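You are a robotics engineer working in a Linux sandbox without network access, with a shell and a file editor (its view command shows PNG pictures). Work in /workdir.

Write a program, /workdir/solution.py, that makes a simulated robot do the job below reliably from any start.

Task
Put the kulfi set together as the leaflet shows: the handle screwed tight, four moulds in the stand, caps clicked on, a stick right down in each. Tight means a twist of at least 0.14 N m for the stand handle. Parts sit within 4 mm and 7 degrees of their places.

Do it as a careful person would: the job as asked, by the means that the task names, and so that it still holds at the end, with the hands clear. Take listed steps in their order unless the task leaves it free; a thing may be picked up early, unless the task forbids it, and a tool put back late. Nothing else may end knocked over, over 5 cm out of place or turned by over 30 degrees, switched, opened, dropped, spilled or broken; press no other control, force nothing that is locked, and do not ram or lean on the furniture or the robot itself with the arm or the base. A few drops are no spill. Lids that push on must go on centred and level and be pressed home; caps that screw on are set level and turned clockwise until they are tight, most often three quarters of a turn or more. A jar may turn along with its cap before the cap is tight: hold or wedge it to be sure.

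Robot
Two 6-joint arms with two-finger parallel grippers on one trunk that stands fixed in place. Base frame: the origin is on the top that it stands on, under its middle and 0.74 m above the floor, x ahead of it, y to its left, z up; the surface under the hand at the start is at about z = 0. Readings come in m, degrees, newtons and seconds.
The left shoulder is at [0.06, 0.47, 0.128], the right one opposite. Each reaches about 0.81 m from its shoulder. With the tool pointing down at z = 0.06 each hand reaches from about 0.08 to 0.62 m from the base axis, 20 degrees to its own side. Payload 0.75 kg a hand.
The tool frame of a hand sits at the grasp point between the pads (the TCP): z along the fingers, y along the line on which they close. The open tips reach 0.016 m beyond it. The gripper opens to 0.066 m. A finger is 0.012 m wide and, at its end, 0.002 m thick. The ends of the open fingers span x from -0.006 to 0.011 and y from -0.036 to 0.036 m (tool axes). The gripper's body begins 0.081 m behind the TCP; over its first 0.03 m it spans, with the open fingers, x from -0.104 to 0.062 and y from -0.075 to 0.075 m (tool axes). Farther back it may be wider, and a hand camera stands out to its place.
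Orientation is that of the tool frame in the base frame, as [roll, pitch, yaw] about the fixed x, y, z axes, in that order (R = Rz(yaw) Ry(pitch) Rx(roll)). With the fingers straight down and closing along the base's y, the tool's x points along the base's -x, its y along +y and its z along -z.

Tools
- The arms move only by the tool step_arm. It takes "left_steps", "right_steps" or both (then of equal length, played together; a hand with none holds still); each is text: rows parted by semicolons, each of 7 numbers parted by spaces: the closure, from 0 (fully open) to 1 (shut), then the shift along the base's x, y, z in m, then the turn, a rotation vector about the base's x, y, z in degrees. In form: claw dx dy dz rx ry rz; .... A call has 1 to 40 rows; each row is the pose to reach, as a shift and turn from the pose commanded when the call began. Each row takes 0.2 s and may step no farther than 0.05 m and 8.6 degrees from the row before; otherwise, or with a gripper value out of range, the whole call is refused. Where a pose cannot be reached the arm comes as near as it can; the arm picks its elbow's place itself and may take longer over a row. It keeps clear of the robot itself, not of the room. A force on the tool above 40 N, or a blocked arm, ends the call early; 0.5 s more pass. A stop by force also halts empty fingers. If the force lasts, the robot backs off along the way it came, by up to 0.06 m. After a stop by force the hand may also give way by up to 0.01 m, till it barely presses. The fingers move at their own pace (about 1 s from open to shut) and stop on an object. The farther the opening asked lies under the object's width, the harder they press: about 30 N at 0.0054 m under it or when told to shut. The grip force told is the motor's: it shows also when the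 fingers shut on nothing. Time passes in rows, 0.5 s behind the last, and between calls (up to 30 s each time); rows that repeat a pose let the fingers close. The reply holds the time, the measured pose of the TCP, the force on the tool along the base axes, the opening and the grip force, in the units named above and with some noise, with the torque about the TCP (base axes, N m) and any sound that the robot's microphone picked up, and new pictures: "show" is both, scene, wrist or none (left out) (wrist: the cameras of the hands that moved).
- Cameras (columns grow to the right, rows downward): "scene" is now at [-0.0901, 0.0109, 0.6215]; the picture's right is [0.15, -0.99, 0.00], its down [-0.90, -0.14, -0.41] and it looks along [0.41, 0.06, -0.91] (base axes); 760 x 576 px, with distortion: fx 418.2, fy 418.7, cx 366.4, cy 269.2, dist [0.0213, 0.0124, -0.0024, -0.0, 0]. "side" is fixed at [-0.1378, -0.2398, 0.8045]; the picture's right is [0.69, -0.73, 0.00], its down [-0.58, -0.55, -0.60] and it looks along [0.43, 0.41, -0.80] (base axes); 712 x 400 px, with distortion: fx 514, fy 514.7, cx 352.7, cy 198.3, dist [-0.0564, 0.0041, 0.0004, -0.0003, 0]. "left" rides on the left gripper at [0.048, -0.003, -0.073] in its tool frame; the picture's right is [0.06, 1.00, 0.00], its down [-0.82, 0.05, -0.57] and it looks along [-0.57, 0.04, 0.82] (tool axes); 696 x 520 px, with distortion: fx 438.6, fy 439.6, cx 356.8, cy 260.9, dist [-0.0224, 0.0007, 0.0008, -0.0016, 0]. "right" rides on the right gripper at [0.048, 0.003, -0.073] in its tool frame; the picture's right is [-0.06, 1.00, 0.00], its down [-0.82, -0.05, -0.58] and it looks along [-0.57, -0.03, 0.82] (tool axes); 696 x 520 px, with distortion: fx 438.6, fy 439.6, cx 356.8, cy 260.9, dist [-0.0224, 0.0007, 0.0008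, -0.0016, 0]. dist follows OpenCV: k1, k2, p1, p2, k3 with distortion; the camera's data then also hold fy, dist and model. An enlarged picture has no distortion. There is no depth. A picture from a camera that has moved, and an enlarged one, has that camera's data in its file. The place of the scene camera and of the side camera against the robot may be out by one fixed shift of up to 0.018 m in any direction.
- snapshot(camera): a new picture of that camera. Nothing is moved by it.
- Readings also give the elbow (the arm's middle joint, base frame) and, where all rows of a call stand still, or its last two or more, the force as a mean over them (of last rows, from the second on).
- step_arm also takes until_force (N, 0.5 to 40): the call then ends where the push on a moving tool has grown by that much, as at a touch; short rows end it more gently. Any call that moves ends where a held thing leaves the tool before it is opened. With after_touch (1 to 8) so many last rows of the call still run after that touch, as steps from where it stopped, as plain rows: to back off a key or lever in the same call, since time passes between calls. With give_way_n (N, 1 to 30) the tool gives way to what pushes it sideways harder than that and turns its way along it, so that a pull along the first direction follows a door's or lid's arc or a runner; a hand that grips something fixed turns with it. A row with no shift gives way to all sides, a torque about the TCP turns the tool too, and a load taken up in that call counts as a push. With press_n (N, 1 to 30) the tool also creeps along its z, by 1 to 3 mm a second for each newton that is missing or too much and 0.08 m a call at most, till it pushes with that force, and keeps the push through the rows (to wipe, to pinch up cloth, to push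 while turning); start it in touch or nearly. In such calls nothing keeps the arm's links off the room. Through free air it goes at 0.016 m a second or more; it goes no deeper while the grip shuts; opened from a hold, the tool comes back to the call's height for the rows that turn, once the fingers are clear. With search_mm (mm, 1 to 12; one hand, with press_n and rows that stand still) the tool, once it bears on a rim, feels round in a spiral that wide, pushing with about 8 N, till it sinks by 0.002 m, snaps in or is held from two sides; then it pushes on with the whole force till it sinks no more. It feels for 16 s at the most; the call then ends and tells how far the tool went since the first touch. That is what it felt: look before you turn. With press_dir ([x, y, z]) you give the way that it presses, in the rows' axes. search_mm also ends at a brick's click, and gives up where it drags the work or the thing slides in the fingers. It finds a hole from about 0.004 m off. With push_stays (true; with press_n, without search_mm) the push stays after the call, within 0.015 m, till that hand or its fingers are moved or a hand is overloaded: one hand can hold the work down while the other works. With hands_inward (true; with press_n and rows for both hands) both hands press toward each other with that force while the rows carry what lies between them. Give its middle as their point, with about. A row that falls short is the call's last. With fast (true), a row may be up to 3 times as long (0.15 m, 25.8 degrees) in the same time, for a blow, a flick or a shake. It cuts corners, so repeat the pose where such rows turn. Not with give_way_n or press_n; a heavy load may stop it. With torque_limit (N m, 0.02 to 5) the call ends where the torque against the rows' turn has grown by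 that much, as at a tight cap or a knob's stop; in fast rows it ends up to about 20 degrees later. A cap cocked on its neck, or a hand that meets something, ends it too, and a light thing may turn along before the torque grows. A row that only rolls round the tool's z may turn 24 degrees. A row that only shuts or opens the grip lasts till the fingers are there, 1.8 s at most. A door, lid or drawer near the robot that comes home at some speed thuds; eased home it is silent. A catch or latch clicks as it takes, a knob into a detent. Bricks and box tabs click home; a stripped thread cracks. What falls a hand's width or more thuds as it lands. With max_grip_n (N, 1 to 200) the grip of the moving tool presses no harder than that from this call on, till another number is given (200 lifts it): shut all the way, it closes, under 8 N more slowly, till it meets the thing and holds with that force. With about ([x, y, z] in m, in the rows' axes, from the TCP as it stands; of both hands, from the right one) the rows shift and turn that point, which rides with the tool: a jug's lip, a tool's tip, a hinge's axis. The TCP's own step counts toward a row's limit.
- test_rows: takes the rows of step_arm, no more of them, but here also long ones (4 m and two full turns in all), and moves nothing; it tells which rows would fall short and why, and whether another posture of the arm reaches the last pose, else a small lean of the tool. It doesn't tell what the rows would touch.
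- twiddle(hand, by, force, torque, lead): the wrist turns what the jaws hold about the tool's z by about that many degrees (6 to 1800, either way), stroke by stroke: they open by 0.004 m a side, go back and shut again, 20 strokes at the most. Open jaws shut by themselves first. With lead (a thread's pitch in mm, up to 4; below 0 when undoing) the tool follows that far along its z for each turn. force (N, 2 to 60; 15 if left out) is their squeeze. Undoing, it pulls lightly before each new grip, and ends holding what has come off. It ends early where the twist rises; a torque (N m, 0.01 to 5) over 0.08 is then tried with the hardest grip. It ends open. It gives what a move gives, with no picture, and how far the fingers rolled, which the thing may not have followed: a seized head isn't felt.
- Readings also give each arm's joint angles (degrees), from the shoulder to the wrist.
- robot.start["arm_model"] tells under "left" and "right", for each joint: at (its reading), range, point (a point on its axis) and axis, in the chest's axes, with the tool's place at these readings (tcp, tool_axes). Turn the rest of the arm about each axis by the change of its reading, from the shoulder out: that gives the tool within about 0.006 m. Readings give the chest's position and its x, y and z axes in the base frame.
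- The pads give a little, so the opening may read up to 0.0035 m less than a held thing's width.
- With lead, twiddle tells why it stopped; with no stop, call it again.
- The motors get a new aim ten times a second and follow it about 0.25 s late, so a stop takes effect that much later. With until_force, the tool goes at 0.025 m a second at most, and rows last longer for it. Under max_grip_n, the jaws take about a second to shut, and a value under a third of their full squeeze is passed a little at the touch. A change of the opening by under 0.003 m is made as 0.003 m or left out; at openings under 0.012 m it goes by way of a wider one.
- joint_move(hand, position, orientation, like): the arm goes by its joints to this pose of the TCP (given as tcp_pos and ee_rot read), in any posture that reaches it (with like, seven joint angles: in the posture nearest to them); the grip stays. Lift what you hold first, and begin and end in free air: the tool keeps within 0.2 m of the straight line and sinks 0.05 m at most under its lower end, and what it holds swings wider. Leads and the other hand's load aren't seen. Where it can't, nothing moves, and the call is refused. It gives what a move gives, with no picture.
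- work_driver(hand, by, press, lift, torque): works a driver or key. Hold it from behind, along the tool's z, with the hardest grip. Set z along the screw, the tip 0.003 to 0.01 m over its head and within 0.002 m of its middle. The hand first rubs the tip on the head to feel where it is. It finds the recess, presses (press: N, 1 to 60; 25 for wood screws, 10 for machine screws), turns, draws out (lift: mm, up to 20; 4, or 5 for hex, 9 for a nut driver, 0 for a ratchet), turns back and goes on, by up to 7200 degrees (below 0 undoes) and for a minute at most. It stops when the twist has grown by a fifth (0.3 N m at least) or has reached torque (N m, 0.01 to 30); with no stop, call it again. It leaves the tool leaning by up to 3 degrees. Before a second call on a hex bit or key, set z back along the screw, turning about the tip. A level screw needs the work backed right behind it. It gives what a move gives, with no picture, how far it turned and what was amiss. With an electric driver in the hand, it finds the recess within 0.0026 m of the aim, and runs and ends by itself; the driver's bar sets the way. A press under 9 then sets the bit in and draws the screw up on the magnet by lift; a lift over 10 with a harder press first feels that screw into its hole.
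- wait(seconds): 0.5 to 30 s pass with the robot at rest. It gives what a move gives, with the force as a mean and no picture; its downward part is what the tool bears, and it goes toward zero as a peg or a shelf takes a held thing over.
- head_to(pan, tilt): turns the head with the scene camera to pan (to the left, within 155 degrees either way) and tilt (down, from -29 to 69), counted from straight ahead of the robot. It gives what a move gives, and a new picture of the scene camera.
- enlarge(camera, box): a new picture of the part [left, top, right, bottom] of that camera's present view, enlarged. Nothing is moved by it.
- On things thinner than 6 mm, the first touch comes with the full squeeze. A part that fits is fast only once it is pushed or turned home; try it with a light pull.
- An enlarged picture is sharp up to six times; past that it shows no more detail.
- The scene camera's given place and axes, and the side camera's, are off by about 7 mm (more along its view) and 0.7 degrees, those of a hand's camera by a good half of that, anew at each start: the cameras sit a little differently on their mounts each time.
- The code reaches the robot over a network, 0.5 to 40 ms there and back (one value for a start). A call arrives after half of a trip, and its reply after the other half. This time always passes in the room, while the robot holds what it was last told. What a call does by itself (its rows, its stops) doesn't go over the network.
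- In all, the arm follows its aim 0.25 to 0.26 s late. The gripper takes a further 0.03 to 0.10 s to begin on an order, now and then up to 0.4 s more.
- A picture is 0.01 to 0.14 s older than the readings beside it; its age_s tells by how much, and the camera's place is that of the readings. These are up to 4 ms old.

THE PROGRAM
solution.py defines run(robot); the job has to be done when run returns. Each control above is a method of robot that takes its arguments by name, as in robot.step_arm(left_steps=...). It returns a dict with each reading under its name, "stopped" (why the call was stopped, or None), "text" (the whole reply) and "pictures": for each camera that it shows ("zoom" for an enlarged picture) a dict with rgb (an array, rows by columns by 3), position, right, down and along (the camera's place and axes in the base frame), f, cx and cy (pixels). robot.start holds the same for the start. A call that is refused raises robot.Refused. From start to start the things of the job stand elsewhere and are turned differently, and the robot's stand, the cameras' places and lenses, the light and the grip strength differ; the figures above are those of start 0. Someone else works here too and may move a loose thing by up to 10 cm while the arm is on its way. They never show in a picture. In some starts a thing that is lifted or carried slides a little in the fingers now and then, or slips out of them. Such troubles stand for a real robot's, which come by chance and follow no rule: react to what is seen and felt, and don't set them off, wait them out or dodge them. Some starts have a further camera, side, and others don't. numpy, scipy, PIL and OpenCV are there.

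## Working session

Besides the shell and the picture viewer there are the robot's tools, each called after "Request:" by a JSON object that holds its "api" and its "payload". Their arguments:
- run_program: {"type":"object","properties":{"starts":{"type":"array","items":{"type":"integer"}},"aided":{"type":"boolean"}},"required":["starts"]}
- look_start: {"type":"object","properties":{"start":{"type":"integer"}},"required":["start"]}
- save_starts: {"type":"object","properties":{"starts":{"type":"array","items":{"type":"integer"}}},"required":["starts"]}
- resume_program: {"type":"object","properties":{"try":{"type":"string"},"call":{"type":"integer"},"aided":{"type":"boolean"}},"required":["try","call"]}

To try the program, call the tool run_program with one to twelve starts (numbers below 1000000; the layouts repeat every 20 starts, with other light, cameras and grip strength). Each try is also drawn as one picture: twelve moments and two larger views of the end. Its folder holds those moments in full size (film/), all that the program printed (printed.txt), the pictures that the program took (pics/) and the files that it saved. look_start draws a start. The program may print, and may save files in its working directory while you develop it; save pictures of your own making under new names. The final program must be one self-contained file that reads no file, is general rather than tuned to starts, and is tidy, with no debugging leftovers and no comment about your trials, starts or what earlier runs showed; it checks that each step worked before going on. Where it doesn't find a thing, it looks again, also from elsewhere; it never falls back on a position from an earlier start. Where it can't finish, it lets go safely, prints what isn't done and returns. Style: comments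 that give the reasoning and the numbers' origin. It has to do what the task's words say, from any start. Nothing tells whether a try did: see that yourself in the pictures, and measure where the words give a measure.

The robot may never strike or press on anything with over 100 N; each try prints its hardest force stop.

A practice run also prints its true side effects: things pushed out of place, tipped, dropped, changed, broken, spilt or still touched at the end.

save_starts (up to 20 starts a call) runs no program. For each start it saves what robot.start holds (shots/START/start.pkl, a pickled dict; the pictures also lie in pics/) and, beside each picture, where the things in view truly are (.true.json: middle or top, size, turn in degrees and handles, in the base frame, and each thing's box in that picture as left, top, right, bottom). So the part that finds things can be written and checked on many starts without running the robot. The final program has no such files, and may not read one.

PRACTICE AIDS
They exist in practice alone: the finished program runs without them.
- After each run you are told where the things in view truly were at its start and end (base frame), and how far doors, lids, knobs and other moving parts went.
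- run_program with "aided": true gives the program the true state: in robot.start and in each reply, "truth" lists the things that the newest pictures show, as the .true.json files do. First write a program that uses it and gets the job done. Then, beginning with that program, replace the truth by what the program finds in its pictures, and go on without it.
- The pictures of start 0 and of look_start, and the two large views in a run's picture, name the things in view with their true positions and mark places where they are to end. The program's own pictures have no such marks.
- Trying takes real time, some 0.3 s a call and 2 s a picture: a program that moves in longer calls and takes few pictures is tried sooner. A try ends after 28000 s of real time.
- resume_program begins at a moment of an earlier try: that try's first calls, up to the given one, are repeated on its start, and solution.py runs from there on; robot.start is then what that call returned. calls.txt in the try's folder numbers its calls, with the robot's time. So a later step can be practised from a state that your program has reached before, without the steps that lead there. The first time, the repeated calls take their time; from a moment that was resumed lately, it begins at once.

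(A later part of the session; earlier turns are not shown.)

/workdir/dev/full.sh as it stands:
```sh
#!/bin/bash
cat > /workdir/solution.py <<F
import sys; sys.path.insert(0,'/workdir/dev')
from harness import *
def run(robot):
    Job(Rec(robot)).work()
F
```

```bash
cd /workdir; cat src/p8_job.py; cat dev/harness.py; cat dev/lg.sh
```

```text
# ---------------------------------------------------------------------------------------------
# The job
# ---------------------------------------------------------------------------------------------

# Heights above its seat (mm): at which a part's foot is 4 to 6 mm short of the stud, ring, rim or
# hole that it has to meet, and at which it hovers for a look before that.
ENTRY = {'handle': 13, 'mould': 56, 'cap': 15, 'stick': 101}
HOVER = {'handle': 30, 'mould': 65, 'cap': 38, 'stick': 109}
RELAY = 6       # what setting a part down on the way costs, on the scale of Room.rate


class Job(Hands):
    def work(self):
        """Works until a fresh look shows everything in place, or setbacks come with no progress between."""
        setbacks, least_left = 0, np.inf
        while setbacks < 10:
            try:
                self.take_stock()
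                if not self.left_to_do():
                    return
                kind = next(iter(self.left_to_do()))
                for _ in range(24):
                    self.next_step(kind)
                    if kind not in self.left_to_do():
                        break
            except Trouble as trouble:
                print(f'Looking again: {trouble}.')
                note('TROUBLE', trouble); tell_truth(self)
            left = sum(self.left_to_do().values())
            setbacks, least_left = 0 if left < least_left else setbacks + 1, min(left, least_left)
        self.give_up()

    def left_to_do(self):
        left = {kind: len(seats) - sum(part.seat is not None and (part.fast or kind in ('mould', 'stick'))
                                       for part in self.room.all(kind)) for kind, seats in SEATS.items()}
        return {kind: count for kind, count in left.items() if count}

    def clear_hands(self):
        """Takes both hands out of the work; a part that is still held comes along."""
        for arm in self.arms:
            if arm.held:
                arm.jaws(0)     # if the part is gone, the fingers now shut
            if arm.held and not self.holds(arm):
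                self.room.parts.remove(arm.held)
                arm.held = None
            if arm.way_out is not None and not arm.held and arm.closure == 1:
                arm.jaws(arm.opening() + 14 * MM)
            self.withdraw(arm)
        for arm in self.arms:
            self.park(arm)

    def take_stock(self):
        if self.head is None:
            self.begin()
        self.clear_hands()
        self.survey()
        if not self.calibrated:
            self.calibrate()
            self.survey()
        compare(self); checkpoint(self, f"{STATE['n']}")

    def give_up(self):
        try:
            for arm in self.arms:
                if self.holds(arm):
                    rests = [shift(spot) @ T for spot in self.free_spots() for T in LIES[arm.held.kind][::3]]
                    self.set_down(arm, min(rests, key=lambda T: self.stance(arm, T, arm.held.grip)[0]))
            self.clear_hands()
        except Trouble as trouble:
            print(f'Stopping here: {trouble}.')
        left = [f'{count} x {kind}' for kind, count in self.left_to_do().items()]
        print('Not done:', ', '.join(left) or 'the last check')

    def next_step(self, kind):
        room = self.room
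        held = next((arm.held for arm in self.arms if arm.held), None)
        stray = next((part for part in room.parts if part.stray), None)
        loose = next((part for part in room.all(kind) if part.seat is not None and not part.fast), None)
        if held:
            self.bring(held.kind)
        elif stray:
            self.examine(stray)
        elif kind == 'handle' and not any(self.reaches_knob(arm, room.stand.T) for arm in self.arms):
            self.drag_stand()
        elif kind == 'handle' and loose:
            self.screw(loose)
        elif kind == 'cap' and loose:
            self.click(loose)
        elif all(part.seat is not None for part in room.all(kind)):
            self.look_around(kind)
        else:
            self.bring(kind)
        checkpoint(self, f"{STATE['n']}")

    # -- planning

    def free_spots(self):
        """A few places on the bare table, with room round them and near to both arms."""
        spots = self.room.ground()
        spots = spots[(spots[:, 2] == 0) & (spots[:, 0] > 0.115)]
        merit = (4 * self.room.distance(spots + 10 * MM * Z, table=False).clip(max=0.075)
                 - cdist(spots, [arm.shoulder for arm in self.arms]).max(axis=1))
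        chosen = []
        for _ in range(3):
            chosen.append(spots[merit.argmax()])
            merit[np.linalg.norm(spots - chosen[-1], axis=1) < 60 * MM] = -np.inf
        return chosen

    def plan(self, kind):
        """The cheapest way to get one more part of this kind into a seat, if need be by way of the table.

        Returns the cost and the first move: part, its pose, arm and grip, then a seat or a pose on the table.
        """
        room = self.room
        parts = [part for part in room.all(kind) if part.seat is None]
        held = [part for part in parts if part.arm]
        # What lies askew on the stand is in the way of the rest.
        on_stand = [part for part in parts if np.hypot(*(part.centre() - room.stand.centre())[:2]) < 76 * MM]
        parts = held or on_stand or parts
        holds = list(itertools.product(self.arms, GRIPS[kind])) + [(part.arm, part.grip) for part in held]

        def costs(T, holds, lift=LIFT, spare=()):
            return {(arm, grip): self.stance(arm, T, grip, lift, spare)[0] for arm, grip in holds}

        onward = dict.fromkeys(holds, (np.inf, None))

        def offer(costs, extra, goal):
            for hold, cost in costs.items():
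                onward[hold] = min(onward[hold], (cost + extra, goal), key=first)

        fit_to_seat = [(arm, grip) for arm, grip in holds if (grip.axial or kind != 'handle') and not grip.spoilt]
        gone_by_then = parts if len(parts) == 1 else ()
        for seat in room.free_seats(kind):
            offer(costs(room.seat_pose(kind, seat), fit_to_seat, HOVER[kind] * MM, gone_by_then), 0, seat)
        if held:
            starts = [(part, part.T, {(part.arm, part.grip): 0}) for part in held]
        else:
            poses = [(part, part.T) for part in parts]
            if kind == 'stick':     # which is the same at both ends
                poses += [(part, part.T @ lying(135, -90)) for part in parts if not stands_up(part.T)]
            starts = [(part, T, costs(T, holds, spare=[part])) for part, T in poses]

        def best():
            return min(((cost + onward[hold][0], part, T, *hold, onward[hold][1])
                        for part, T, options in starts for hold, cost in options.items()), key=first)

        if best()[0] > 2 * RELAY:
            rests = [shift(spot - place(T, SHAPES[kind].middle) * (1, 1, 0)) @ T
                     for spot in self.free_spots() for T in each_way(RESTS[kind], range(0, 360, 30))]
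            for T, options in 2 * [(T, costs(T, holds)) for T in rests]:
                offer(options, RELAY + min(cost + onward[hold][0] for hold, cost in options.items()), T)
        return best()

    def bring(self, kind):
        cost, part, T, arm, grip, goal = self.plan(kind)
        note('PLAN', kind, round(cost, 1), ps(T), arm.side, round(np.degrees(np.arccos(-grip.in_hand[2, 2]))), goal if isinstance(goal, int) else goal is not None and ps(goal))
        if cost == np.inf:
            raise Trouble(f'no hand can bring a {kind} to the stand')
        if not arm.held:
            part.T = T
            self.take(arm, part, grip)
        if isinstance(goal, int):
            self.put_in(arm, goal)
        else:
            self.set_down(arm, goal)

    # -- the steps

    def put_in(self, arm, seat):
        part, room = arm.held, self.room
        hover = HOVER[part.kind] * MM
        self.carry(arm, room.seat_pose(part.kind, seat), hover)
        above, snaps = arm.tool(), self.link.snaps
        for misses in range(4):
            arm.way_out = above
            self.inspect(arm)
            if part.grip.spoilt:
                raise Trouble(f'the {part.kind} cannot be made out in the fingers')
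            goal = self.aim(arm, seat)
            # After a miss, the same aim would miss again.
            aside = shift(room.random.normal(size=3) * (1, 1, 0) * min(misses, 1.5) * MM)
            if self.lower(arm, aside @ goal, ENTRY[part.kind] * MM, goal[:3, 2]):
                break
            self.withdraw(arm)
        else:
            part.grip.spoilt = True
            raise Trouble(f'the {part.kind} does not go in')
        self.let_go(arm)
        # Now and then a cap snaps home as it is set down, and then it needs no other check.
        part.fast = part.kind == 'cap' and self.link.snaps > snaps
        if not part.fast:
            part.T = self.sight(arm, part)
            note('placed', gs(goal, part.T))
            if not part.sits_on(goal):
                raise Trouble(f'the {part.kind} sits askew')
        part.seat, part.T = seat, room.seat_pose(part.kind, seat)

    def aim(self, arm, seat):
        """Where the held part has to go. Part and target are taken from one camera, whose errors so cancel."""
        part, room = arm.held, self.room
        if part.kind == 'handle':
            T = self.sight(arm, room.stand)
            room.move_stand(on_table(T))
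            return shift(place(T, 63 * MM * Z) - 9 * MM * Z)
        if part.kind == 'cap':
            return self.sight(arm, room.on_seat('mould', seat)) @ shift(78 * MM * Z)
        if part.kind == 'mould':
            self.watch_stand()
            return room.seat_pose('mould', seat)
        # The hand's camera does not see a stick's tip, but the head does.
        cap, tool = room.on_seat('cap', seat), arm.tool()
        view = self.head_view(place(cap.T, 40 * MM * Z), 45 * MM)
        blurs = (14, 10, 7, 5, 3, 2, 1.5)
        trust = belief(4 * MM, 0.1 * MM, 1 * DEG, 1 * DEG)
        T, share, _ = fit([view], CAP, cap.T, trust, others=room.besides(cap), blurs=blurs)
        note('cap by head', round(share, 2), gs(cap.T, T))
        if share < 0.5:
            raise Trouble('the stand is not where it was')
        hole, foot = place(T, 15 * MM * Z), room.seat_pose('stick', seat)[:3, 3]
        pad = place(tool, part.grip.pad) - part.T[:3, 3]
        trust = belief(2 * MM, 2 * MM, 0.5 * DEG, 3 * DEG, tool[:3, [2, 0, 1]], pad) + belief(1, 1.5 * MM, 1, 1)
        turned = [turned_about(part.T[:3, 3] + pad, a * DEG * tool[:3, 1]) @ part.T for a in (0, -3, 3, -6, 6)]
        T, share, _ = max((fit([view], STICK, T, trust, part.T, room.besides(part), blurs) for T in turned), key=second)
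        note('stick by head', round(share, 2), gs(part.T, T))
        if share > 0.5:
            part.T, part.grip.in_hand = T, inv(tool) @ T
        return pose(swing(Z, hole - foot), foot)

    def best_hold(self, part, grips):
        cost, arm, grip = min(((self.stance(arm, part.T, grip, spare=[part])[0], arm, grip)
                               for arm in self.arms for grip in grips), key=first)
        if cost == np.inf:
            raise Trouble(f'no hand can get at the {part.kind}')
        return arm, grip

    def click(self, cap):
        """Presses a cap home with the fingertips, harder step by step, until it is heard to snap."""
        arm, grip = self.best_hold(cap, PRESSES)
        snaps = self.link.snaps
        tool = self.approach(arm, cap, grip)
        arm.glide(lifted(tool, 4 * MM), 0.02)
        arm.settle(lifted(tool, 4 * MM), grip.pad)
        for force in range(12, 37, 4):
            reply = arm.press(force, tool)
            note('press', force, gs(tool, arm.tool()), reply['stopped'], extra(reply), reply[arm.side + '_contact_force'])
            if self.link.snaps > snaps or reply['stopped'] or tool[2, 3] - arm.tool()[2, 3] > 9 * MM:
                break
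        arm.relax()
        self.withdraw(arm)
        if self.link.snaps > snaps:
            cap.fast, cap.T = True, self.room.seat_pose('cap', cap.seat)
        else:
            self.pull(cap)

    def pull(self, cap):
        """Lifts a cap that was not heard to snap. If its mould comes along, it is fast and goes back."""
        room, seat = self.room, cap.seat
        mould, home = room.on_seat('mould', seat), room.seat_pose('cap', seat)
        arm, grip = self.best_hold(cap, GRIPS['cap'])
        self.take(arm, cap, grip)
        view, others = arm.look(), room.besides(mould)
        stays, comes = (recognise(view, MOULD, T, others, 2 * MM).share for T in (mould.T, cap.T @ inv(home) @ mould.T))
        note('pull', round(stays, 2), round(comes, 2))
        if comes > stays:
            self.lower(arm, home, LIFT - 5 * MM)
            self.let_go(arm)
            cap.seat, cap.fast, cap.T = seat, True, home

    def reaches_knob(self, arm, stand):
        """Whether the hand can come straight down on the handle, with some reach to spare."""
        towards = heading_of(stand[:3, 3] - arm.shoulder)
        return arm.solve(pose(hand_axes(towards, 0), stand[:3, 3] + 0.225 * Z)) is not None

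    def screw(self, handle):
        """Turns the handle by strokes of 300 degrees, some five in all, until the twist rises."""
        room = self.room
        arm = min(self.arms, key=lambda arm: self.stance(arm, handle.T, KNOB, 0, [handle])[0])
        arm.glide(self.approach(arm, handle, KNOB), 0.02)
        for stroke in range(12):
            arm.roll(-160 * DEG)
            idle = arm.roll(-148 * DEG)     # the wrist's own friction
            stand = self.sight(arm, room.stand, range(0, 90, 6))
            room.move_stand(on_table(stand))
            self.close_in(arm, KNOB.tool(shift(stand[:3, 3] + 56 * MM * Z), arm.tool()), KNOB, handle)
            # Bearing down keeps the stand from turning along; much harder, the fingers slide down the knob.
            force, twists = np.clip(2 * stroke - 2, 8, 14), []
            for angle in range(-125, 151, 25):
                twists.append(arm.roll(angle * DEG, force) - idle)
                # 0.14 N m is asked for; the reading is good to some hundredths.
                handle.fast = len(twists) > 1 and min(twists[-2:]) > 0.2
                if handle.fast:
                    break
            note('stroke', stroke, idle, np.round(twists, 2), ps(stand))
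            arm.relax()
            arm.jaws(KNOB.opening)
            if handle.fast:
                room.move_stand(on_table(self.sight(arm, room.stand, range(0, 90, 6))))
                handle.T = room.seat_pose('handle', 0)
                arm.way_out = arm.tool() @ KNOB.back
                return self.withdraw(arm)
        raise Trouble('the handle does not get tight')

    def drag_stand(self):
        """Slides the stand by one of its rings, by as little as brings its stud under a hand."""
        room, stand = self.room, self.room.stand
        offsets = sorted(itertools.product(range(-120, 121, 15), range(-120, 121, 15), [0]), key=np.linalg.norm)
        for offset in np.array(offsets) * MM:
            way = np.concatenate([place(stand.T, STAND.skin) + t * offset for t in (0.25, 0.5, 0.75, 1)])
            if (any(self.reaches_knob(arm, shift(offset - 8 * MM * unit(offset)) @ stand.T) for arm in self.arms)
                    and room.distance(way, [stand, *room.seated()], table=False).min() > 4 * MM):
                break
        else:
            raise Trouble('there is no free place for the stand within reach')
        rings = [stand.T @ shift([x * MM, y * MM, 0]) for x, y in RINGS]
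        cost, tool, arm, grip = min(((*self.stance(arm, T, grip, 0), arm, grip) for arm in self.arms
                                     for grip in RING_GRIPS for T in rings), key=first)
        if cost == np.inf:
            raise Trouble('no hand can get at the stand')
        arm.jaws(grip.opening)
        self.go(arm, arm.reach(tool @ grip.back))
        self.watch_stand()
        arm.way_out = tool @ grip.back
        self.close_in(arm, tool, grip, stand)
        start = arm.tool()
        arm.way_out = None
        try:
            arm.glide(shift(offset) @ start, 0.03)
        finally:
            room.move_stand(on_table(arm.tool() @ inv(start) @ stand.T))
            arm.way_out = arm.tool() @ grip.back
        arm.relax()
        arm.jaws(grip.opening)
        self.withdraw(arm)
        self.watch_stand()


def run(robot):
    Job(robot).work()
# development harness: loads src/p*.py into this module, adds logging, overlays and checkpoints
import sys, os, glob, pickle, time, json, traceback
for _f in sorted(glob.glob('/workdir/src/p*.py')): exec(compile(open(_f).read(), _f, 'exec'), globals())
np.set_printoptions(suppress=True, linewidth=200, precision=4)
STATE = {'n': 0, 't': 0, 'k': 0, 'truth': {}, 'overlay': True}
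LOG = open('log.txt', 'w') if 'runs' in os.getcwd() or os.environ.get('DEVLOG') else open(os.devnull, 'w')
def note(*a):
    print(f"[{STATE['n']} {STATE['t']:.0f}s]", *a, file=LOG, flush=True)
def ps(T):
    return f"({T[0,3]*1e3:.1f},{T[1,3]*1e3:.1f},{T[2,3]*1e3:.1f}) z({np.degrees(T[0,2]):.1f},{np.degrees(T[1,2]):.1f},{T[2,2]:.2f})"
def gs(A, B):
    g = gap(A, B); return f"{(g[:3]*1e3).round(1)}mm {np.degrees(g[3:]).round(1)}deg"
class Rec:
    def __init__(s, robot): s.r = robot; s.start = robot.start; s.Refused = robot.Refused; s.calls = open('detail.txt', 'w'); s.all = open('all.pkl', 'wb')
    def __getattr__(s, name):
        def call(**k):
            r = getattr(s.r, name)(**k); STATE['n'] += 1; STATE['t'] = r.get('time_s', STATE['t'])
            if r.get('truth'): STATE['truth'] = r['truth']
            pickle.dump((name, k, {a: b for a, b in r.items() if a != 'pictures'}), s.all); s.all.flush()
            side = k.get('hand') or ('left' if 'left_steps' in k else 'right' if 'right_steps' in k else None)
            kk = {a: (b.count(';') + 1 if a.endswith('_steps') else b) for a, b in k.items()}
            extra = [l for l in r.get('text', '').split('\n') if l and not l.startswith(('left_', 'right_', 'time_s', 'chest', 'head pan')) and 'joints allow' not in l]
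            print(STATE['n'], STATE['t'], name, kk, r.get('stopped') or '', *([r[side + x] for x in ('_tcp_pos', '_contact_force', '_ft_torque', '_gripper_width')] if side and 'left_tcp_pos' in r else []), extra if name not in ('snapshot', 'enlarge') else '', file=s.calls, flush=True)
            return r
        return call
def draw(view, items, name=None, crop=True):
    im = np.clip(view.rgb, 0, 255).astype(np.uint8)[..., ::-1].copy(); im[view.masked > 0] //= 2
    for shape, T, colour in items:
        for u, v in view.outline(shape, T)[1]: cv2.circle(im, (int(u * 4), int(v * 4)), 3, colour, -1, cv2.LINE_AA, 2)
    if name: os.makedirs('ov', exist_ok=True); cv2.imwrite(f'ov/{name}.jpg', im)
    return im
_fit = fit
def fit(views, shape, T, trust, expected=None, others=(), *a, **k):
    result = _fit(views, shape, T, trust, expected, others, *a, **k); R, share, _ = result
    if STATE['overlay'] and max(v.size[0] for v in views) < 1000:
        kind = next((n for n, s in SHAPES.items() if s is shape), 'wires'); STATE['k'] += 1
        for i, v in enumerate(views): draw(v, [(shape, T if expected is None else expected, (255, 0, 0)), (shape, R, (0, 255, 0))], f"{STATE['n']:04d}_{STATE['k']:03d}{'abc'[i]}_{kind}_{int(share*100)}")
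    return result
class _P(pickle.Pickler):
    def persistent_id(s, o):
        if isinstance(o, Rec): return 'robot'
        if isinstance(o, (Turned, Wires)): return next((n for n, v in globals().items() if v is o), None)
def _vstate(v): return {**v.__dict__, 'maps': {}, 'rgb': v.rgb.clip(0, 255).astype(np.uint8)}
def _vset(v, d): v.__dict__.update(d); v.rgb = v.rgb.astype(np.float32)
View.__getstate__, View.__setstate__ = _vstate, _vset
def checkpoint(job, name):
    if job.earlier is not None and job.earlier.dtype != np.uint8: job.earlier = job.earlier.clip(0, 255).round().astype(np.uint8)
    gazes, job.gazes = job.gazes, None
    with open(f'ck_{name}.pkl', 'wb') as f: _P(f).dump((job, STATE['n']))
    job.gazes = gazes
    note('checkpoint', name)
def restore(path, robot=None):
    class U(pickle.Unpickler):
        def persistent_load(s, pid): return robot if pid == 'robot' else globals()[pid]
    job, STATE['n'] = U(open(path, 'rb')).load()
    job.__dict__.setdefault('doubts', []); job.gazes = itertools.cycle(GAZES)
    for a in job.arms:
        if not hasattr(a, 'command'): a.command = a.undrooped(a.joints()) + a.slack
    return job
def true_parts(things):
    out = []
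    for t in things:
        kind = {'kulfi stand': 'stand', 'kulfi mould': 'mould', 'mould cap': 'cap', 'kulfi stick': 'stick', 'stand handle': 'handle'}.get(t['name'])
        if not kind: continue
        R = rot(t['yaw'] * DEG * Z) @ rot((-90 * DEG if t['tilt'] > 60 else 0) * X)
        out.append(Part(kind, pose(R, t['centre']) @ shift(-SHAPES[kind].middle)))
    return out

_pano = Head.panorama
def _panorama(self):
    v = _pano(self); n = STATE['n']
    cv2.imwrite(f'pano{n}.png', np.clip(v.rgb[..., ::-1], 0, 255).astype(np.uint8)); pickle.dump((v.f, v.c, v.T), open(f'pano{n}.pkl', 'wb'))
    return v
Head.panorama = _panorama
def compare(c):
    c.link.call('snapshot', camera='scene'); pickle.dump(STATE['truth'], open(f"truth{STATE['n']}.pkl", 'wb'))
    out = []
    for t in true_parts(STATE['truth']):
        P = c.room.all(t.kind)
        d = min(([round(x * 1e3) for x in p.centre() - t.centre()] for p in P), key=np.linalg.norm) if P else None
        out.append(f'{t.kind}{d}')
    note('vs truth', ' '.join(out), {k: len(c.room.all(k)) for k in COUNTS})

def extra(r): return [l for l in r.get('text', '').split('\n') if l and not l.startswith(('left_', 'right_', 'time_s', 'chest', 'head pan')) and 'joints allow' not in l]
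def zoom(c, point, r, name):
    v = c.head_view(point, r); draw(v, [], f"{STATE['n']:04d}_{name}"); return v

def tell_truth(c):
    c.link.call('snapshot', camera='scene')
    note('truth', [(t['name'].split()[-1], [round(x * 1e3) for x in t['centre']], t.get('tilt'), t.get('yaw')) for t in STATE['truth'] if 'cloth' not in t['name']], [a.opening() for a in c.arms])

def drill(job, kind, count, seed, deaf=False):
    """lets parts of this kind fall on their way"""
    rng = np.random.default_rng(seed); left = [count, deaf, False]
    _travel, _carry, _call = Arm.travel, Hands.carry, Link.call
    def fall(arm):
        left[0] -= 1; left[2] = False; note('DROP', kind, ps(arm.tool() @ arm.held.grip.in_hand))
        arm.jaws(min(OPEN, arm.held.grip.width + 8 * MM)); arm.jaws(0); raise Trouble('drill')
    def carry(s, arm, goal, hover):
        if arm.held.kind == kind and left[0] > 0 and rng.random() < 0.75:
            if rng.random() < 0.3: fall(arm)
            left[2] = True
        _carry(s, arm, goal, hover)
    def travel(arm, corners, *a, **k):
        if not (left[2] and arm.held): return _travel(arm, corners, *a, **k)
        u = rng.uniform(0.05, 1) * len(corners); i = int(u); way = [arm.joints(), *corners]
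        _travel(arm, [*corners[:i], way[i] + (u - i) * (way[i + 1] - way[i])]); fall(arm)
    def call(s, *a, **k):
        n = s.snaps; r = _call(s, *a, **k)
        if left[1] and s.snaps > n: s.snaps = n; left[1] = False; note('DEAF')
        return r
    Arm.travel, Hands.carry, Link.call = travel, carry, call
#!/bin/bash
# lg.sh run from to kindregex : condensed log
python3 - "$@" <<'P'
import sys,re
run,a,b=sys.argv[1],int(sys.argv[2]),int(sys.argv[3]); k=sys.argv[4] if len(sys.argv)>4 else 'xxx'
for l in open(f'/workdir/runs/{run}/log.txt'):
    n=int(l[1:].split()[0])
    if not a<=n<=b or re.search(r'checkpoint|ranked|hinted|vs truth|\] down |calibration',l): continue
    if re.search(r'\] (seek|searched|rejected|seated)',l) and not (re.search(k,l) and re.search('stray|searched|rejected|seek.* [0-3] ',l)): continue
    if '] truth' in l:
        l=l.split('truth')[0]+'truth '+' '.join(m.replace(' ','') for m in re.findall(r"\('(?:%s)', .*?\)"%k,l))+'\n'
    print(l[:230].rstrip())
P
```

```bash
cd /workdir; cp -r src src_v5; bash dev/full.sh; cat solution.py; df -h /workdir | tail -1; du -sh runs
```

```text
import sys; sys.path.insert(0,'/workdir/dev')
from harness import *
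def run(robot):
    Job(Rec(robot)).work()
/dev/vda        252G   24G   59G  29% /
22G	runs
```

Request:
{"api": "run_program", "payload": {"starts": [240,241,242,243,244,245,246,247], "aided": true}}

```text
start 240: the program ran to its end; ended at 1045 s after 636 calls; force stops 0; side effects: none; picture: runs/026_start240/film.png
truly, at the start (base frame, m): kulfi stand middle [0.313, 0.115, 0.032], turned -74.0 degrees; kulfi mould middle [0.246, 0.375, 0.03], turned -90.0 degrees; kulfi stick middle [0.215, -0.18, 0.072], turned -90.0 degrees; kulfi mould middle [0.246, 0.295, 0.03], turned -90.0 degrees; kulfi stick middle [0.26, -0.182, 0.072], turned -90.0 degrees; kulfi mould middle [0.374, 0.375, 0.03], turned -90.0 degrees; kulfi stick middle [0.303, -0.18, 0.072], turned -90.0 degrees; kulfi mould middle [0.374, 0.295, 0.03], turned -90.0 degrees; kulfi stick middle [0.35, -0.18, 0.072], turned -90.0 degrees; mould cap middle [0.217, -0.045, 0.015], turned -90.0 degrees; mould cap middle [0.279, -0.1, 0.015], turned -90.0 degrees; mould cap middle [0.341, -0.045, 0.015], turned -90.0 degrees; mould cap middle [0.403, -0.1, 0.015], turned -90.0 degrees; stand handle middle [0.408, -0.18, 0.065], turned -90.0 degrees; cap tray middle [0.31, -0.115, 0.018], turned -90.0 degrees; mould tray middle [0.31, 0.335, 0.013], turned -90.0 degrees
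truly, at the end (base frame, m): kulfi stand middle [0.316, 0.114, 0.032], turned -89.0 degrees; kulfi mould middle [0.352, 0.151, 0.048], turned 154.0 degrees; kulfi stick middle [0.278, 0.15, 0.076], turned -31.0 degrees; kulfi mould middle [0.278, 0.15, 0.048], turned -90.0 degrees; kulfi stick middle [0.351, 0.151, 0.076], turned -112.0 degrees; kulfi mould middle [0.28, 0.077, 0.048], turned -97.0 degrees; kulfi stick middle [0.353, 0.079, 0.075], turned -98.0 degrees; kulfi mould middle [0.352, 0.079, 0.048], turned 7.0 degrees; kulfi stick middle [0.279, 0.078, 0.076], turned -152.0 degrees; mould cap middle [0.278, 0.149, 0.094], turned 22.0 degrees; mould cap middle [0.352, 0.079, 0.093], turned 20.0 degrees; mould cap middle [0.352, 0.151, 0.093], turned -121.0 degrees; mould cap middle [0.28, 0.077, 0.093], turned -39.0 degrees; stand handle middle [0.316, 0.114, 0.115], turned -70.0 degrees; mould tray middle [0.31, 0.335, 0.013], turned -90.0 degrees; roti cloth middle [0.156, 0.831, 0.013], its own corners [[0.08, 0.836, 0.001], [0.156, 0.878, 0.001], [0.282, 0.882, 0.001], [0.169, 0.781, 0.001]], 30% lying open

start 241: the program ran to its end; ended at 1005 s after 604 calls; force stops 0; side effects: none; picture: runs/026_start241/film.png
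truly, at the start (base frame, m): kulfi stand middle [0.315, 0.189, 0.032], turned -89.0 degrees; kulfi mould middle [0.246, 0.425, 0.03], turned -90.0 degrees; kulfi stick middle [0.212, -0.13, 0.072], turned -89.0 degrees; kulfi mould middle [0.246, 0.345, 0.03], turned -90.0 degrees; kulfi stick middle [0.256, -0.131, 0.072], turned -89.0 degrees; kulfi mould middle [0.374, 0.425, 0.03], turned -90.0 degrees; kulfi stick middle [0.3, -0.129, 0.072], turned -89.0 degrees; kulfi mould middle [0.374, 0.345, 0.03], turned -90.0 degrees; kulfi stick middle [0.347, -0.129, 0.072], turned -89.0 degrees; mould cap middle [0.212, 0.005, 0.015], turned -89.0 degrees; mould cap middle [0.275, -0.049, 0.015], turned -89.0 degrees; mould cap middle [0.336, 0.006, 0.015], turned -89.0 degrees; mould cap middle [0.399, -0.048, 0.015], turned -89.0 degrees; stand handle middle [0.405, -0.128, 0.065], turned -89.0 degrees; cap tray middle [0.306, -0.064, 0.018], turned -89.0 degrees; mould tray middle [0.31, 0.385, 0.013], turned -90.0 degrees
truly, at the end (base frame, m): kulfi stand middle [0.305, 0.195, 0.032], turned -120.0 degrees; kulfi mould middle [0.354, 0.207, 0.048], turned 157.0 degrees; kulfi stick middle [0.256, 0.181, 0.076], turned 21.0 degrees; kulfi mould middle [0.291, 0.243, 0.048], turned 153.0 degrees; kulfi stick middle [0.292, 0.244, 0.075], turned -142.0 degrees; kulfi mould middle [0.257, 0.181, 0.048], turned -84.0 degrees; kulfi stick middle [0.354, 0.208, 0.075], turned -150.0 degrees; kulfi mould middle [0.319, 0.146, 0.048], turned -41.0 degrees; kulfi stick middle [0.318, 0.146, 0.076], turned -90.0 degrees; mould cap middle [0.354, 0.207, 0.093], turned -93.0 degrees; mould cap middle [0.257, 0.181, 0.093], turned -38.0 degrees; mould cap middle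 [0.291, 0.243, 0.093], turned -93.0 degrees; mould cap middle [0.319, 0.146, 0.093], turned 22.0 degrees; stand handle middle [0.305, 0.195, 0.115], turned -125.0 degrees; mould tray middle [0.31, 0.385, 0.013], turned -90.0 degrees

start 242: the program ran to its end; ended at 983 s after 620 calls; force stops 0; side effects: none; picture: runs/026_start242/film.png
truly, at the start (base frame, m): kulfi stand middle [0.355, -0.046, 0.032], turned -87.0 degrees; kulfi mould middle [0.296, 0.225, 0.03], turned -90.0 degrees; kulfi stick middle [0.265, -0.33, 0.072], turned -90.0 degrees; kulfi mould middle [0.296, 0.145, 0.03], turned -90.0 degrees; kulfi stick middle [0.31, -0.332, 0.072], turned -90.0 degrees; kulfi mould middle [0.424, 0.225, 0.03], turned -90.0 degrees; kulfi stick middle [0.353, -0.33, 0.072], turned -90.0 degrees; kulfi mould middle [0.424, 0.145, 0.03], turned -90.0 degrees; kulfi stick middle [0.4, -0.33, 0.072], turned -90.0 degrees; mould cap middle [0.267, -0.195, 0.015], turned -90.0 degrees; mould cap middle [0.329, -0.25, 0.015], turned -90.0 degrees; mould cap middle [0.391, -0.195, 0.015], turned -90.0 degrees; mould cap middle [0.453, -0.25, 0.015], turned -90.0 degrees; stand handle middle [0.458, -0.33, 0.065], turned -90.0 degrees; mould tray middle [0.36, 0.185, 0.013], turned -90.0 degrees; cap tray middle [0.36, -0.265, 0.018], turned -90.0 degrees
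truly, at the end (base frame, m): kulfi stand middle [0.353, -0.052, 0.032], turned -128.0 degrees; kulfi mould middle [0.346, -0.001, 0.048], turned -118.0 degrees; kulfi stick middle [0.404, -0.045, 0.076], turned 60.0 degrees; kulfi mould middle [0.302, -0.058, 0.048], turned -128.0 degrees; kulfi stick middle [0.346, -0.002, 0.076], turned -167.0 degrees; kulfi mould middle [0.404, -0.045, 0.048], turned 150.0 degrees; kulfi stick middle [0.302, -0.058, 0.076], turned -168.0 degrees; kulfi mould middle [0.359, -0.103, 0.048], turned 15.0 degrees; kulfi stick middle [0.359, -0.103, 0.076], turned -74.0 degrees; mould cap middle [0.346, -0.001, 0.093], turned 115.0 degrees; mould cap middle [0.302, -0.058, 0.093], turned -30.0 degrees; mould cap middle [0.359, -0.103, 0.093], turned -107.0 degrees; mould cap middle [0.404, -0.045, 0.093], turned 75.0 degrees; stand handle middle [0.353, -0.052, 0.115], turned -17.0 degrees; roti cloth middle [0.206, 0.681, 0.013], its own corners [[0.13, 0.686, 0.001], [0.206, 0.728, 0.001], [0.332, 0.732, 0.001], [0.219, 0.631, 0.001]], 30% lying open; cap tray middle [0.359, -0.265, 0.018], turned -90.0 degrees

start 243: the program ran to its end; ended at 1068 s after 659 calls; force stops 0; side effects: none; picture: runs/026_start243/film.png
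truly, at the start (base frame, m): kulfi stand middle [0.301, 0.069, 0.032], turned -103.0 degrees; kulfi mould middle [0.246, 0.325, 0.03], turned -90.0 degrees; kulfi stick middle [0.215, -0.23, 0.072], turned -90.0 degrees; kulfi mould middle [0.246, 0.245, 0.03], turned -90.0 degrees; kulfi stick middle [0.259, -0.232, 0.072], turned -90.0 degrees; kulfi mould middle [0.374, 0.325, 0.03], turned -90.0 degrees; kulfi stick middle [0.303, -0.23, 0.072], turned -90.0 degrees; kulfi mould middle [0.374, 0.245, 0.03], turned -90.0 degrees; kulfi stick middle [0.35, -0.23, 0.072], turned -90.0 degrees; mould cap middle [0.217, -0.095, 0.015], turned -90.0 degrees; mould cap middle [0.279, -0.15, 0.015], turned -90.0 degrees; mould cap middle [0.341, -0.095, 0.015], turned -90.0 degrees; mould cap middle [0.403, -0.15, 0.015], turned -90.0 degrees; stand handle middle [0.408, -0.23, 0.065], turned -90.0 degrees; cap tray middle [0.31, -0.165, 0.018], turned -90.0 degrees; kulfi leaflet middle [0.574, -0.088, 0.133], turned -91.0 degrees
truly, at the end (base frame, m): kulfi stand middle [0.306, 0.062, 0.032], turned -122.0 degrees; kulfi mould middle [0.356, 0.073, 0.048], turned 148.0 degrees; kulfi stick middle [0.294, 0.113, 0.076], turned -98.0 degrees; kulfi mould middle [0.257, 0.051, 0.048], turned -112.0 degrees; kulfi stick middle [0.356, 0.072, 0.076], turned 34.0 degrees; kulfi mould middle [0.294, 0.112, 0.048], turned 157.0 degrees; kulfi stick middle [0.256, 0.051, 0.075], turned -92.0 degrees; kulfi mould middle [0.317, 0.012, 0.048], turned 33.0 degrees; kulfi stick middle [0.317, 0.012, 0.076], turned -76.0 degrees; mould cap middle [0.294, 0.112, 0.093], turned -143.0 degrees; mould cap middle [0.356, 0.073, 0.093], turned -151.0 degrees; mould cap middle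 [0.317, 0.012, 0.093], turned -136.0 degrees; mould cap middle [0.257, 0.051, 0.093], turned -33.0 degrees; stand handle middle [0.306, 0.062, 0.115], turned -42.0 degrees; mould tray middle [0.31, 0.285, 0.013], turned -90.0 degrees; cap tray middle [0.309, -0.166, 0.018], turned -90.0 degrees
Looking again: the stick is not where it was.

start 244: the program ran to its end; ended at 1118 s after 672 calls; force stops 0; side effects: none; picture: runs/026_start244/film.png
truly, at the start (base frame, m): kulfi stand middle [0.311, 0.062, 0.032], turned -169.0 degrees; kulfi mould middle [0.246, 0.325, 0.03], turned -90.0 degrees; kulfi stick middle [0.215, -0.23, 0.072], turned -90.0 degrees; kulfi mould middle [0.246, 0.245, 0.03], turned -90.0 degrees; kulfi stick middle [0.259, -0.232, 0.072], turned -90.0 degrees; kulfi mould middle [0.374, 0.325, 0.03], turned -90.0 degrees; kulfi stick middle [0.303, -0.23, 0.072], turned -90.0 degrees; kulfi mould middle [0.374, 0.245, 0.03], turned -90.0 degrees; kulfi stick middle [0.35, -0.23, 0.072], turned -90.0 degrees; mould cap middle [0.217, -0.095, 0.015], turned -90.0 degrees; mould cap middle [0.279, -0.15, 0.015], turned -90.0 degrees; mould cap middle [0.341, -0.095, 0.015], turned -90.0 degrees; mould cap middle [0.403, -0.15, 0.015], turned -90.0 degrees; stand handle middle [0.408, -0.23, 0.065], turned -90.0 degrees; cap tray middle [0.31, -0.165, 0.018], turned -90.0 degrees; kulfi leaflet middle [0.568, -0.017, 0.133], turned -92.0 degrees
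truly, at the end (base frame, m): kulfi stand middle [0.298, 0.078, 0.032], turned 161.0 degrees; kulfi mould middle [0.344, 0.101, 0.048], turned 161.0 degrees; kulfi stick middle [0.276, 0.124, 0.076], turned -126.0 degrees; kulfi mould middle [0.276, 0.124, 0.048], turned 161.0 degrees; kulfi stick middle [0.344, 0.1, 0.076], turned -102.0 degrees; kulfi mould middle [0.252, 0.056, 0.048], turned -110.0 degrees; kulfi stick middle [0.252, 0.056, 0.076], turned -100.0 degrees; kulfi mould middle [0.321, 0.034, 0.048], turned 12.0 degrees; kulfi stick middle [0.32, 0.033, 0.076], turned -86.0 degrees; mould cap middle [0.276, 0.124, 0.093], turned -131.0 degrees; mould cap middle [0.321, 0.034, 0.093], turned 40.0 degrees; mould cap middle [0.252, 0.056, 0.093], turned -171.0 degrees; mould cap middle [0.344, 0.101, 0.093], turned -169.0 degrees; stand handle middle [0.298, 0.078, 0.115], turned -130.0 degrees; mould tray middle [0.31, 0.285, 0.013], turned -90.0 degrees; roti cloth middle [0.156, 0.781, 0.013], its own corners [[0.08, 0.786, 0.001], [0.156, 0.828, 0.001], [0.282, 0.832, 0.001], [0.169, 0.73, 0.001]], 30% lying open

start 245: the program ran to its end; ended at 975 s after 606 calls; force stops 0; side effects: none; picture: runs/026_start245/film.png
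truly, at the start (base frame, m): kulfi stand middle [0.358, 0.186, 0.032], turned -89.0 degrees; kulfi mould middle [0.296, 0.425, 0.03], turned -90.0 degrees; kulfi stick middle [0.265, -0.13, 0.072], turned -90.0 degrees; kulfi mould middle [0.296, 0.345, 0.03], turned -90.0 degrees; kulfi stick middle [0.31, -0.132, 0.072], turned -90.0 degrees; kulfi mould middle [0.424, 0.425, 0.03], turned -90.0 degrees; kulfi stick middle [0.353, -0.13, 0.072], turned -90.0 degrees; kulfi mould middle [0.424, 0.345, 0.03], turned -90.0 degrees; kulfi stick middle [0.4, -0.13, 0.072], turned -90.0 degrees; mould cap middle [0.267, 0.005, 0.015], turned -90.0 degrees; mould cap middle [0.329, -0.05, 0.015], turned -90.0 degrees; mould cap middle [0.391, 0.005, 0.015], turned -90.0 degrees; mould cap middle [0.453, -0.05, 0.015], turned -90.0 degrees; stand handle middle [0.458, -0.13, 0.065], turned -90.0 degrees; cap tray middle [0.36, -0.065, 0.018], turned -90.0 degrees; mould tray middle [0.36, 0.385, 0.013], turned -90.0 degrees
truly, at the end (base frame, m): kulfi stand middle [0.359, 0.187, 0.032], turned -108.0 degrees; kulfi mould middle [0.404, 0.211, 0.048], turned 171.0 degrees; kulfi stick middle [0.312, 0.164, 0.076], turned -46.0 degrees; kulfi mould middle [0.313, 0.164, 0.048], turned -77.0 degrees; kulfi stick middle [0.336, 0.233, 0.076], turned -138.0 degrees; kulfi mould middle [0.336, 0.233, 0.048], turned 169.0 degrees; kulfi stick middle [0.404, 0.212, 0.076], turned -156.0 degrees; kulfi mould middle [0.383, 0.142, 0.048], turned -31.0 degrees; kulfi stick middle [0.382, 0.142, 0.076], turned -90.0 degrees; mould cap middle [0.313, 0.164, 0.093], turned 54.0 degrees; mould cap middle [0.404, 0.211, 0.093], turned -168.0 degrees; mould cap middle [0.336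, 0.233, 0.093], turned -99.0 degrees; mould cap middle [0.383, 0.142, 0.093], turned 3.0 degrees; stand handle middle [0.359, 0.187, 0.115], turned -25.0 degrees; mould tray middle [0.36, 0.385, 0.013], turned -90.0 degrees

start 246: the program ran to its end; ended at 1049 s after 641 calls; force stops 0; side effects: none; picture: runs/026_start246/film.png
truly, at the start (base frame, m): kulfi stand middle [0.32, 0.051, 0.032], turned -95.0 degrees; kulfi mould middle [0.246, 0.325, 0.03], turned -90.0 degrees; kulfi stick middle [0.215, -0.23, 0.072], turned -90.0 degrees; kulfi mould middle [0.246, 0.245, 0.03], turned -90.0 degrees; kulfi stick middle [0.26, -0.232, 0.072], turned -90.0 degrees; kulfi mould middle [0.374, 0.325, 0.03], turned -90.0 degrees; kulfi stick middle [0.303, -0.23, 0.072], turned -90.0 degrees; kulfi mould middle [0.374, 0.245, 0.03], turned -90.0 degrees; kulfi stick middle [0.35, -0.23, 0.072], turned -90.0 degrees; mould cap middle [0.217, -0.095, 0.015], turned -90.0 degrees; mould cap middle [0.279, -0.15, 0.015], turned -90.0 degrees; mould cap middle [0.341, -0.095, 0.015], turned -90.0 degrees; mould cap middle [0.403, -0.15, 0.015], turned -90.0 degrees; stand handle middle [0.408, -0.23, 0.065], turned -90.0 degrees; cap tray middle [0.31, -0.165, 0.018], turned -90.0 degrees; mould tray middle [0.31, 0.285, 0.013], turned -90.0 degrees
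truly, at the end (base frame, m): kulfi stand middle [0.323, 0.05, 0.032], turned -105.0 degrees; kulfi mould middle [0.279, 0.024, 0.048], turned -114.0 degrees; kulfi stick middle [0.367, 0.076, 0.076], turned -122.0 degrees; kulfi mould middle [0.367, 0.076, 0.048], turned 157.0 degrees; kulfi stick middle [0.298, 0.093, 0.076], turned -177.0 degrees; kulfi mould middle [0.298, 0.093, 0.048], turned -90.0 degrees; kulfi stick middle [0.279, 0.024, 0.076], turned -94.0 degrees; kulfi mould middle [0.348, 0.007, 0.048], turned -38.0 degrees; kulfi stick middle [0.348, 0.007, 0.076], turned -83.0 degrees; mould cap middle [0.298, 0.093, 0.093], turned -134.0 degrees; mould cap middle [0.279, 0.024, 0.093], turned -15.0 degrees; mould cap middle [0.348, 0.007, 0.093], turned -125.0 degrees; mould cap middle [0.367, 0.076, 0.094], turned -172.0 degrees; stand handle middle [0.323, 0.05, 0.115], turned 30.0 degrees; mould tray middle [0.31, 0.285, 0.013], turned -90.0 degrees; roti cloth middle [0.156, 0.781, 0.013], its own corners [[0.08, 0.786, 0.001], [0.156, 0.828, 0.001], [0.282, 0.832, 0.001], [0.169, 0.731, 0.001]], 30% lying open

start 247: the program ran to its end; ended at 1061 s after 630 calls; force stops 0; side effects: none; picture: runs/026_start247/film.png
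truly, at the start (base frame, m): kulfi stand middle [0.366, 0.058, 0.032], turned -100.0 degrees; kulfi mould middle [0.296, 0.325, 0.03], turned -90.0 degrees; kulfi stick middle [0.265, -0.23, 0.072], turned -90.0 degrees; kulfi mould middle [0.296, 0.245, 0.03], turned -90.0 degrees; kulfi stick middle [0.309, -0.232, 0.072], turned -90.0 degrees; kulfi mould middle [0.424, 0.325, 0.03], turned -90.0 degrees; kulfi stick middle [0.353, -0.23, 0.072], turned -90.0 degrees; kulfi mould middle [0.424, 0.245, 0.03], turned -90.0 degrees; kulfi stick middle [0.4, -0.23, 0.072], turned -90.0 degrees; mould cap middle [0.267, -0.095, 0.015], turned -90.0 degrees; mould cap middle [0.329, -0.15, 0.015], turned -90.0 degrees; mould cap middle [0.391, -0.095, 0.015], turned -90.0 degrees; mould cap middle [0.453, -0.15, 0.015], turned -90.0 degrees; stand handle middle [0.458, -0.23, 0.065], turned -90.0 degrees; cap tray middle [0.36, -0.165, 0.018], turned -90.0 degrees; mould tray middle [0.36, 0.285, 0.013], turned -90.0 degrees
truly, at the end (base frame, m): kulfi stand middle [0.36, 0.061, 0.032], turned -116.0 degrees; kulfi mould middle [0.343, 0.11, 0.048], turned 162.0 degrees; kulfi stick middle [0.344, 0.11, 0.076], turned -96.0 degrees; kulfi mould middle [0.408, 0.077, 0.048], turned 154.0 degrees; kulfi stick middle [0.407, 0.077, 0.076], turned -96.0 degrees; kulfi mould middle [0.313, 0.045, 0.048], turned -110.0 degrees; kulfi stick middle [0.376, 0.012, 0.076], turned -95.0 degrees; kulfi mould middle [0.377, 0.012, 0.048], turned 0.0 degrees; kulfi stick middle [0.312, 0.044, 0.075], turned -157.0 degrees; mould cap middle [0.343, 0.11, 0.093], turned -137.0 degrees; mould cap middle [0.377, 0.012, 0.093], turned 25.0 degrees; mould cap middle [0.408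, 0.077, 0.093], turned 168.0 degrees; mould cap middle [0.313, 0.045, 0.093], turned -52.0 degrees; stand handle middle [0.36, 0.061, 0.115], turned -46.0 degrees; mould tray middle [0.36, 0.285, 0.013], turned -90.0 degrees; roti cloth middle [0.206, 0.781, 0.013], its own corners [[0.13, 0.786, 0.001], [0.206, 0.828, 0.001], [0.332, 0.832, 0.001], [0.219, 0.73, 0.001]], 30% lying open
```

```bash
cd /workdir; grep -n "TROUBLE" runs/026_start24*/log.txt; n=$(grep TROUBLE runs/026_start243/log.txt | head -1 | sed 's/\[//; s/ .*//'); echo $n; bash dev/lg.sh 026_start243 $((n-14)) $((n+50)) stick
```

```text
runs/026_start243/log.txt:347:[579 942s] TROUBLE the stick is not where it was
579
[565 923s] in hand stick 0.8 [-1.4 -0.7  1.6]mm [ 0.2 -0.6 -0.2]deg 0.0035
[566 923s] cap by head 0.79 [-0.6 -0.8  0. ]mm [ 0.  -0.2 -0. ]deg
[566 923s] stick by head 0.83 [ 0.7 -4.9 -0.1]mm [-2.  -0.3  0. ]deg
[576 938s] landed [-3.  -1.2  1. ]mm [-0.6 -0.   1.1]deg
[579 942s] sight stick 0.41 [-7.6  3.2 -0. ]mm [0. 0. 0.]deg
[579 942s] TROUBLE the stick is not where it was
[580 942s] truth ('stick',[214,-230,72],0,-90.0) ('stick',[259,-230,72],0,-90.0) ('stick',[256,50,76],3,-92.0) ('stick',[317,12,76],2,-76.0)
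[588 948s] seek stick (320.5,11.1,8.1) z(-0.5,1.2,1.00) 0
[589 948s] PLAN stick 1.7 (217.3,-229.8,4.0) z(-0.1,-0.1,1.00) left 60 2
[592 966s] sight stick 0.79 [-1.5 -0.7  0.2]mm [-0.  0.  0.]deg
[594 968s] sight stick 0.8 [-0.1 -0.  -0. ]mm [-0.   0.1  0. ]deg
[601 976s] gripped stick 0.0032 [ 1.   0.5 -0.4]mm [ 0.3 -0.1  0. ]deg
[603 978s] in hand stick 0.81 [-0.1  0.1  0.2]mm [-0.  0.  0.]deg 0.0032
[605 984s] in hand stick 0.81 [-0.1  0.1  0.4]mm [-0.  -0.   0.1]deg 0.0032
[606 984s] cap by head 0.77 [-0.5 -0.1  0. ]mm [ 0.1 -0.2  0. ]deg
[606 984s] stick by head 0.83 [0.6 2.1 0.1]mm [ 0.3 -0.2 -0. ]deg
[618 1000s] landed [-1.7  0.3 -0.2]mm [ 0.5 -0.3 -0.2]deg
[621 1004s] sight stick 0.79 [-0.4  0.6  0.2]mm [-0.   0.6  0.1]deg
[621 1004s] placed [-1.4  2.1 -0. ]mm [ 0.5  0.3 -1.9]deg
[621 1004s] PLAN stick 9.2 (262.5,-229.7,3.8) z(-0.1,-0.2,1.00) right 60 1
[626 1020s] sight stick 0.79 [ 1.1 -0.3 -0.8]mm [-0.1  0.4  0. ]deg
[628 1021s] sight stick 0.78 [ 1.5 -0.2  0.2]mm [0.1 0.1 0. ]deg
```

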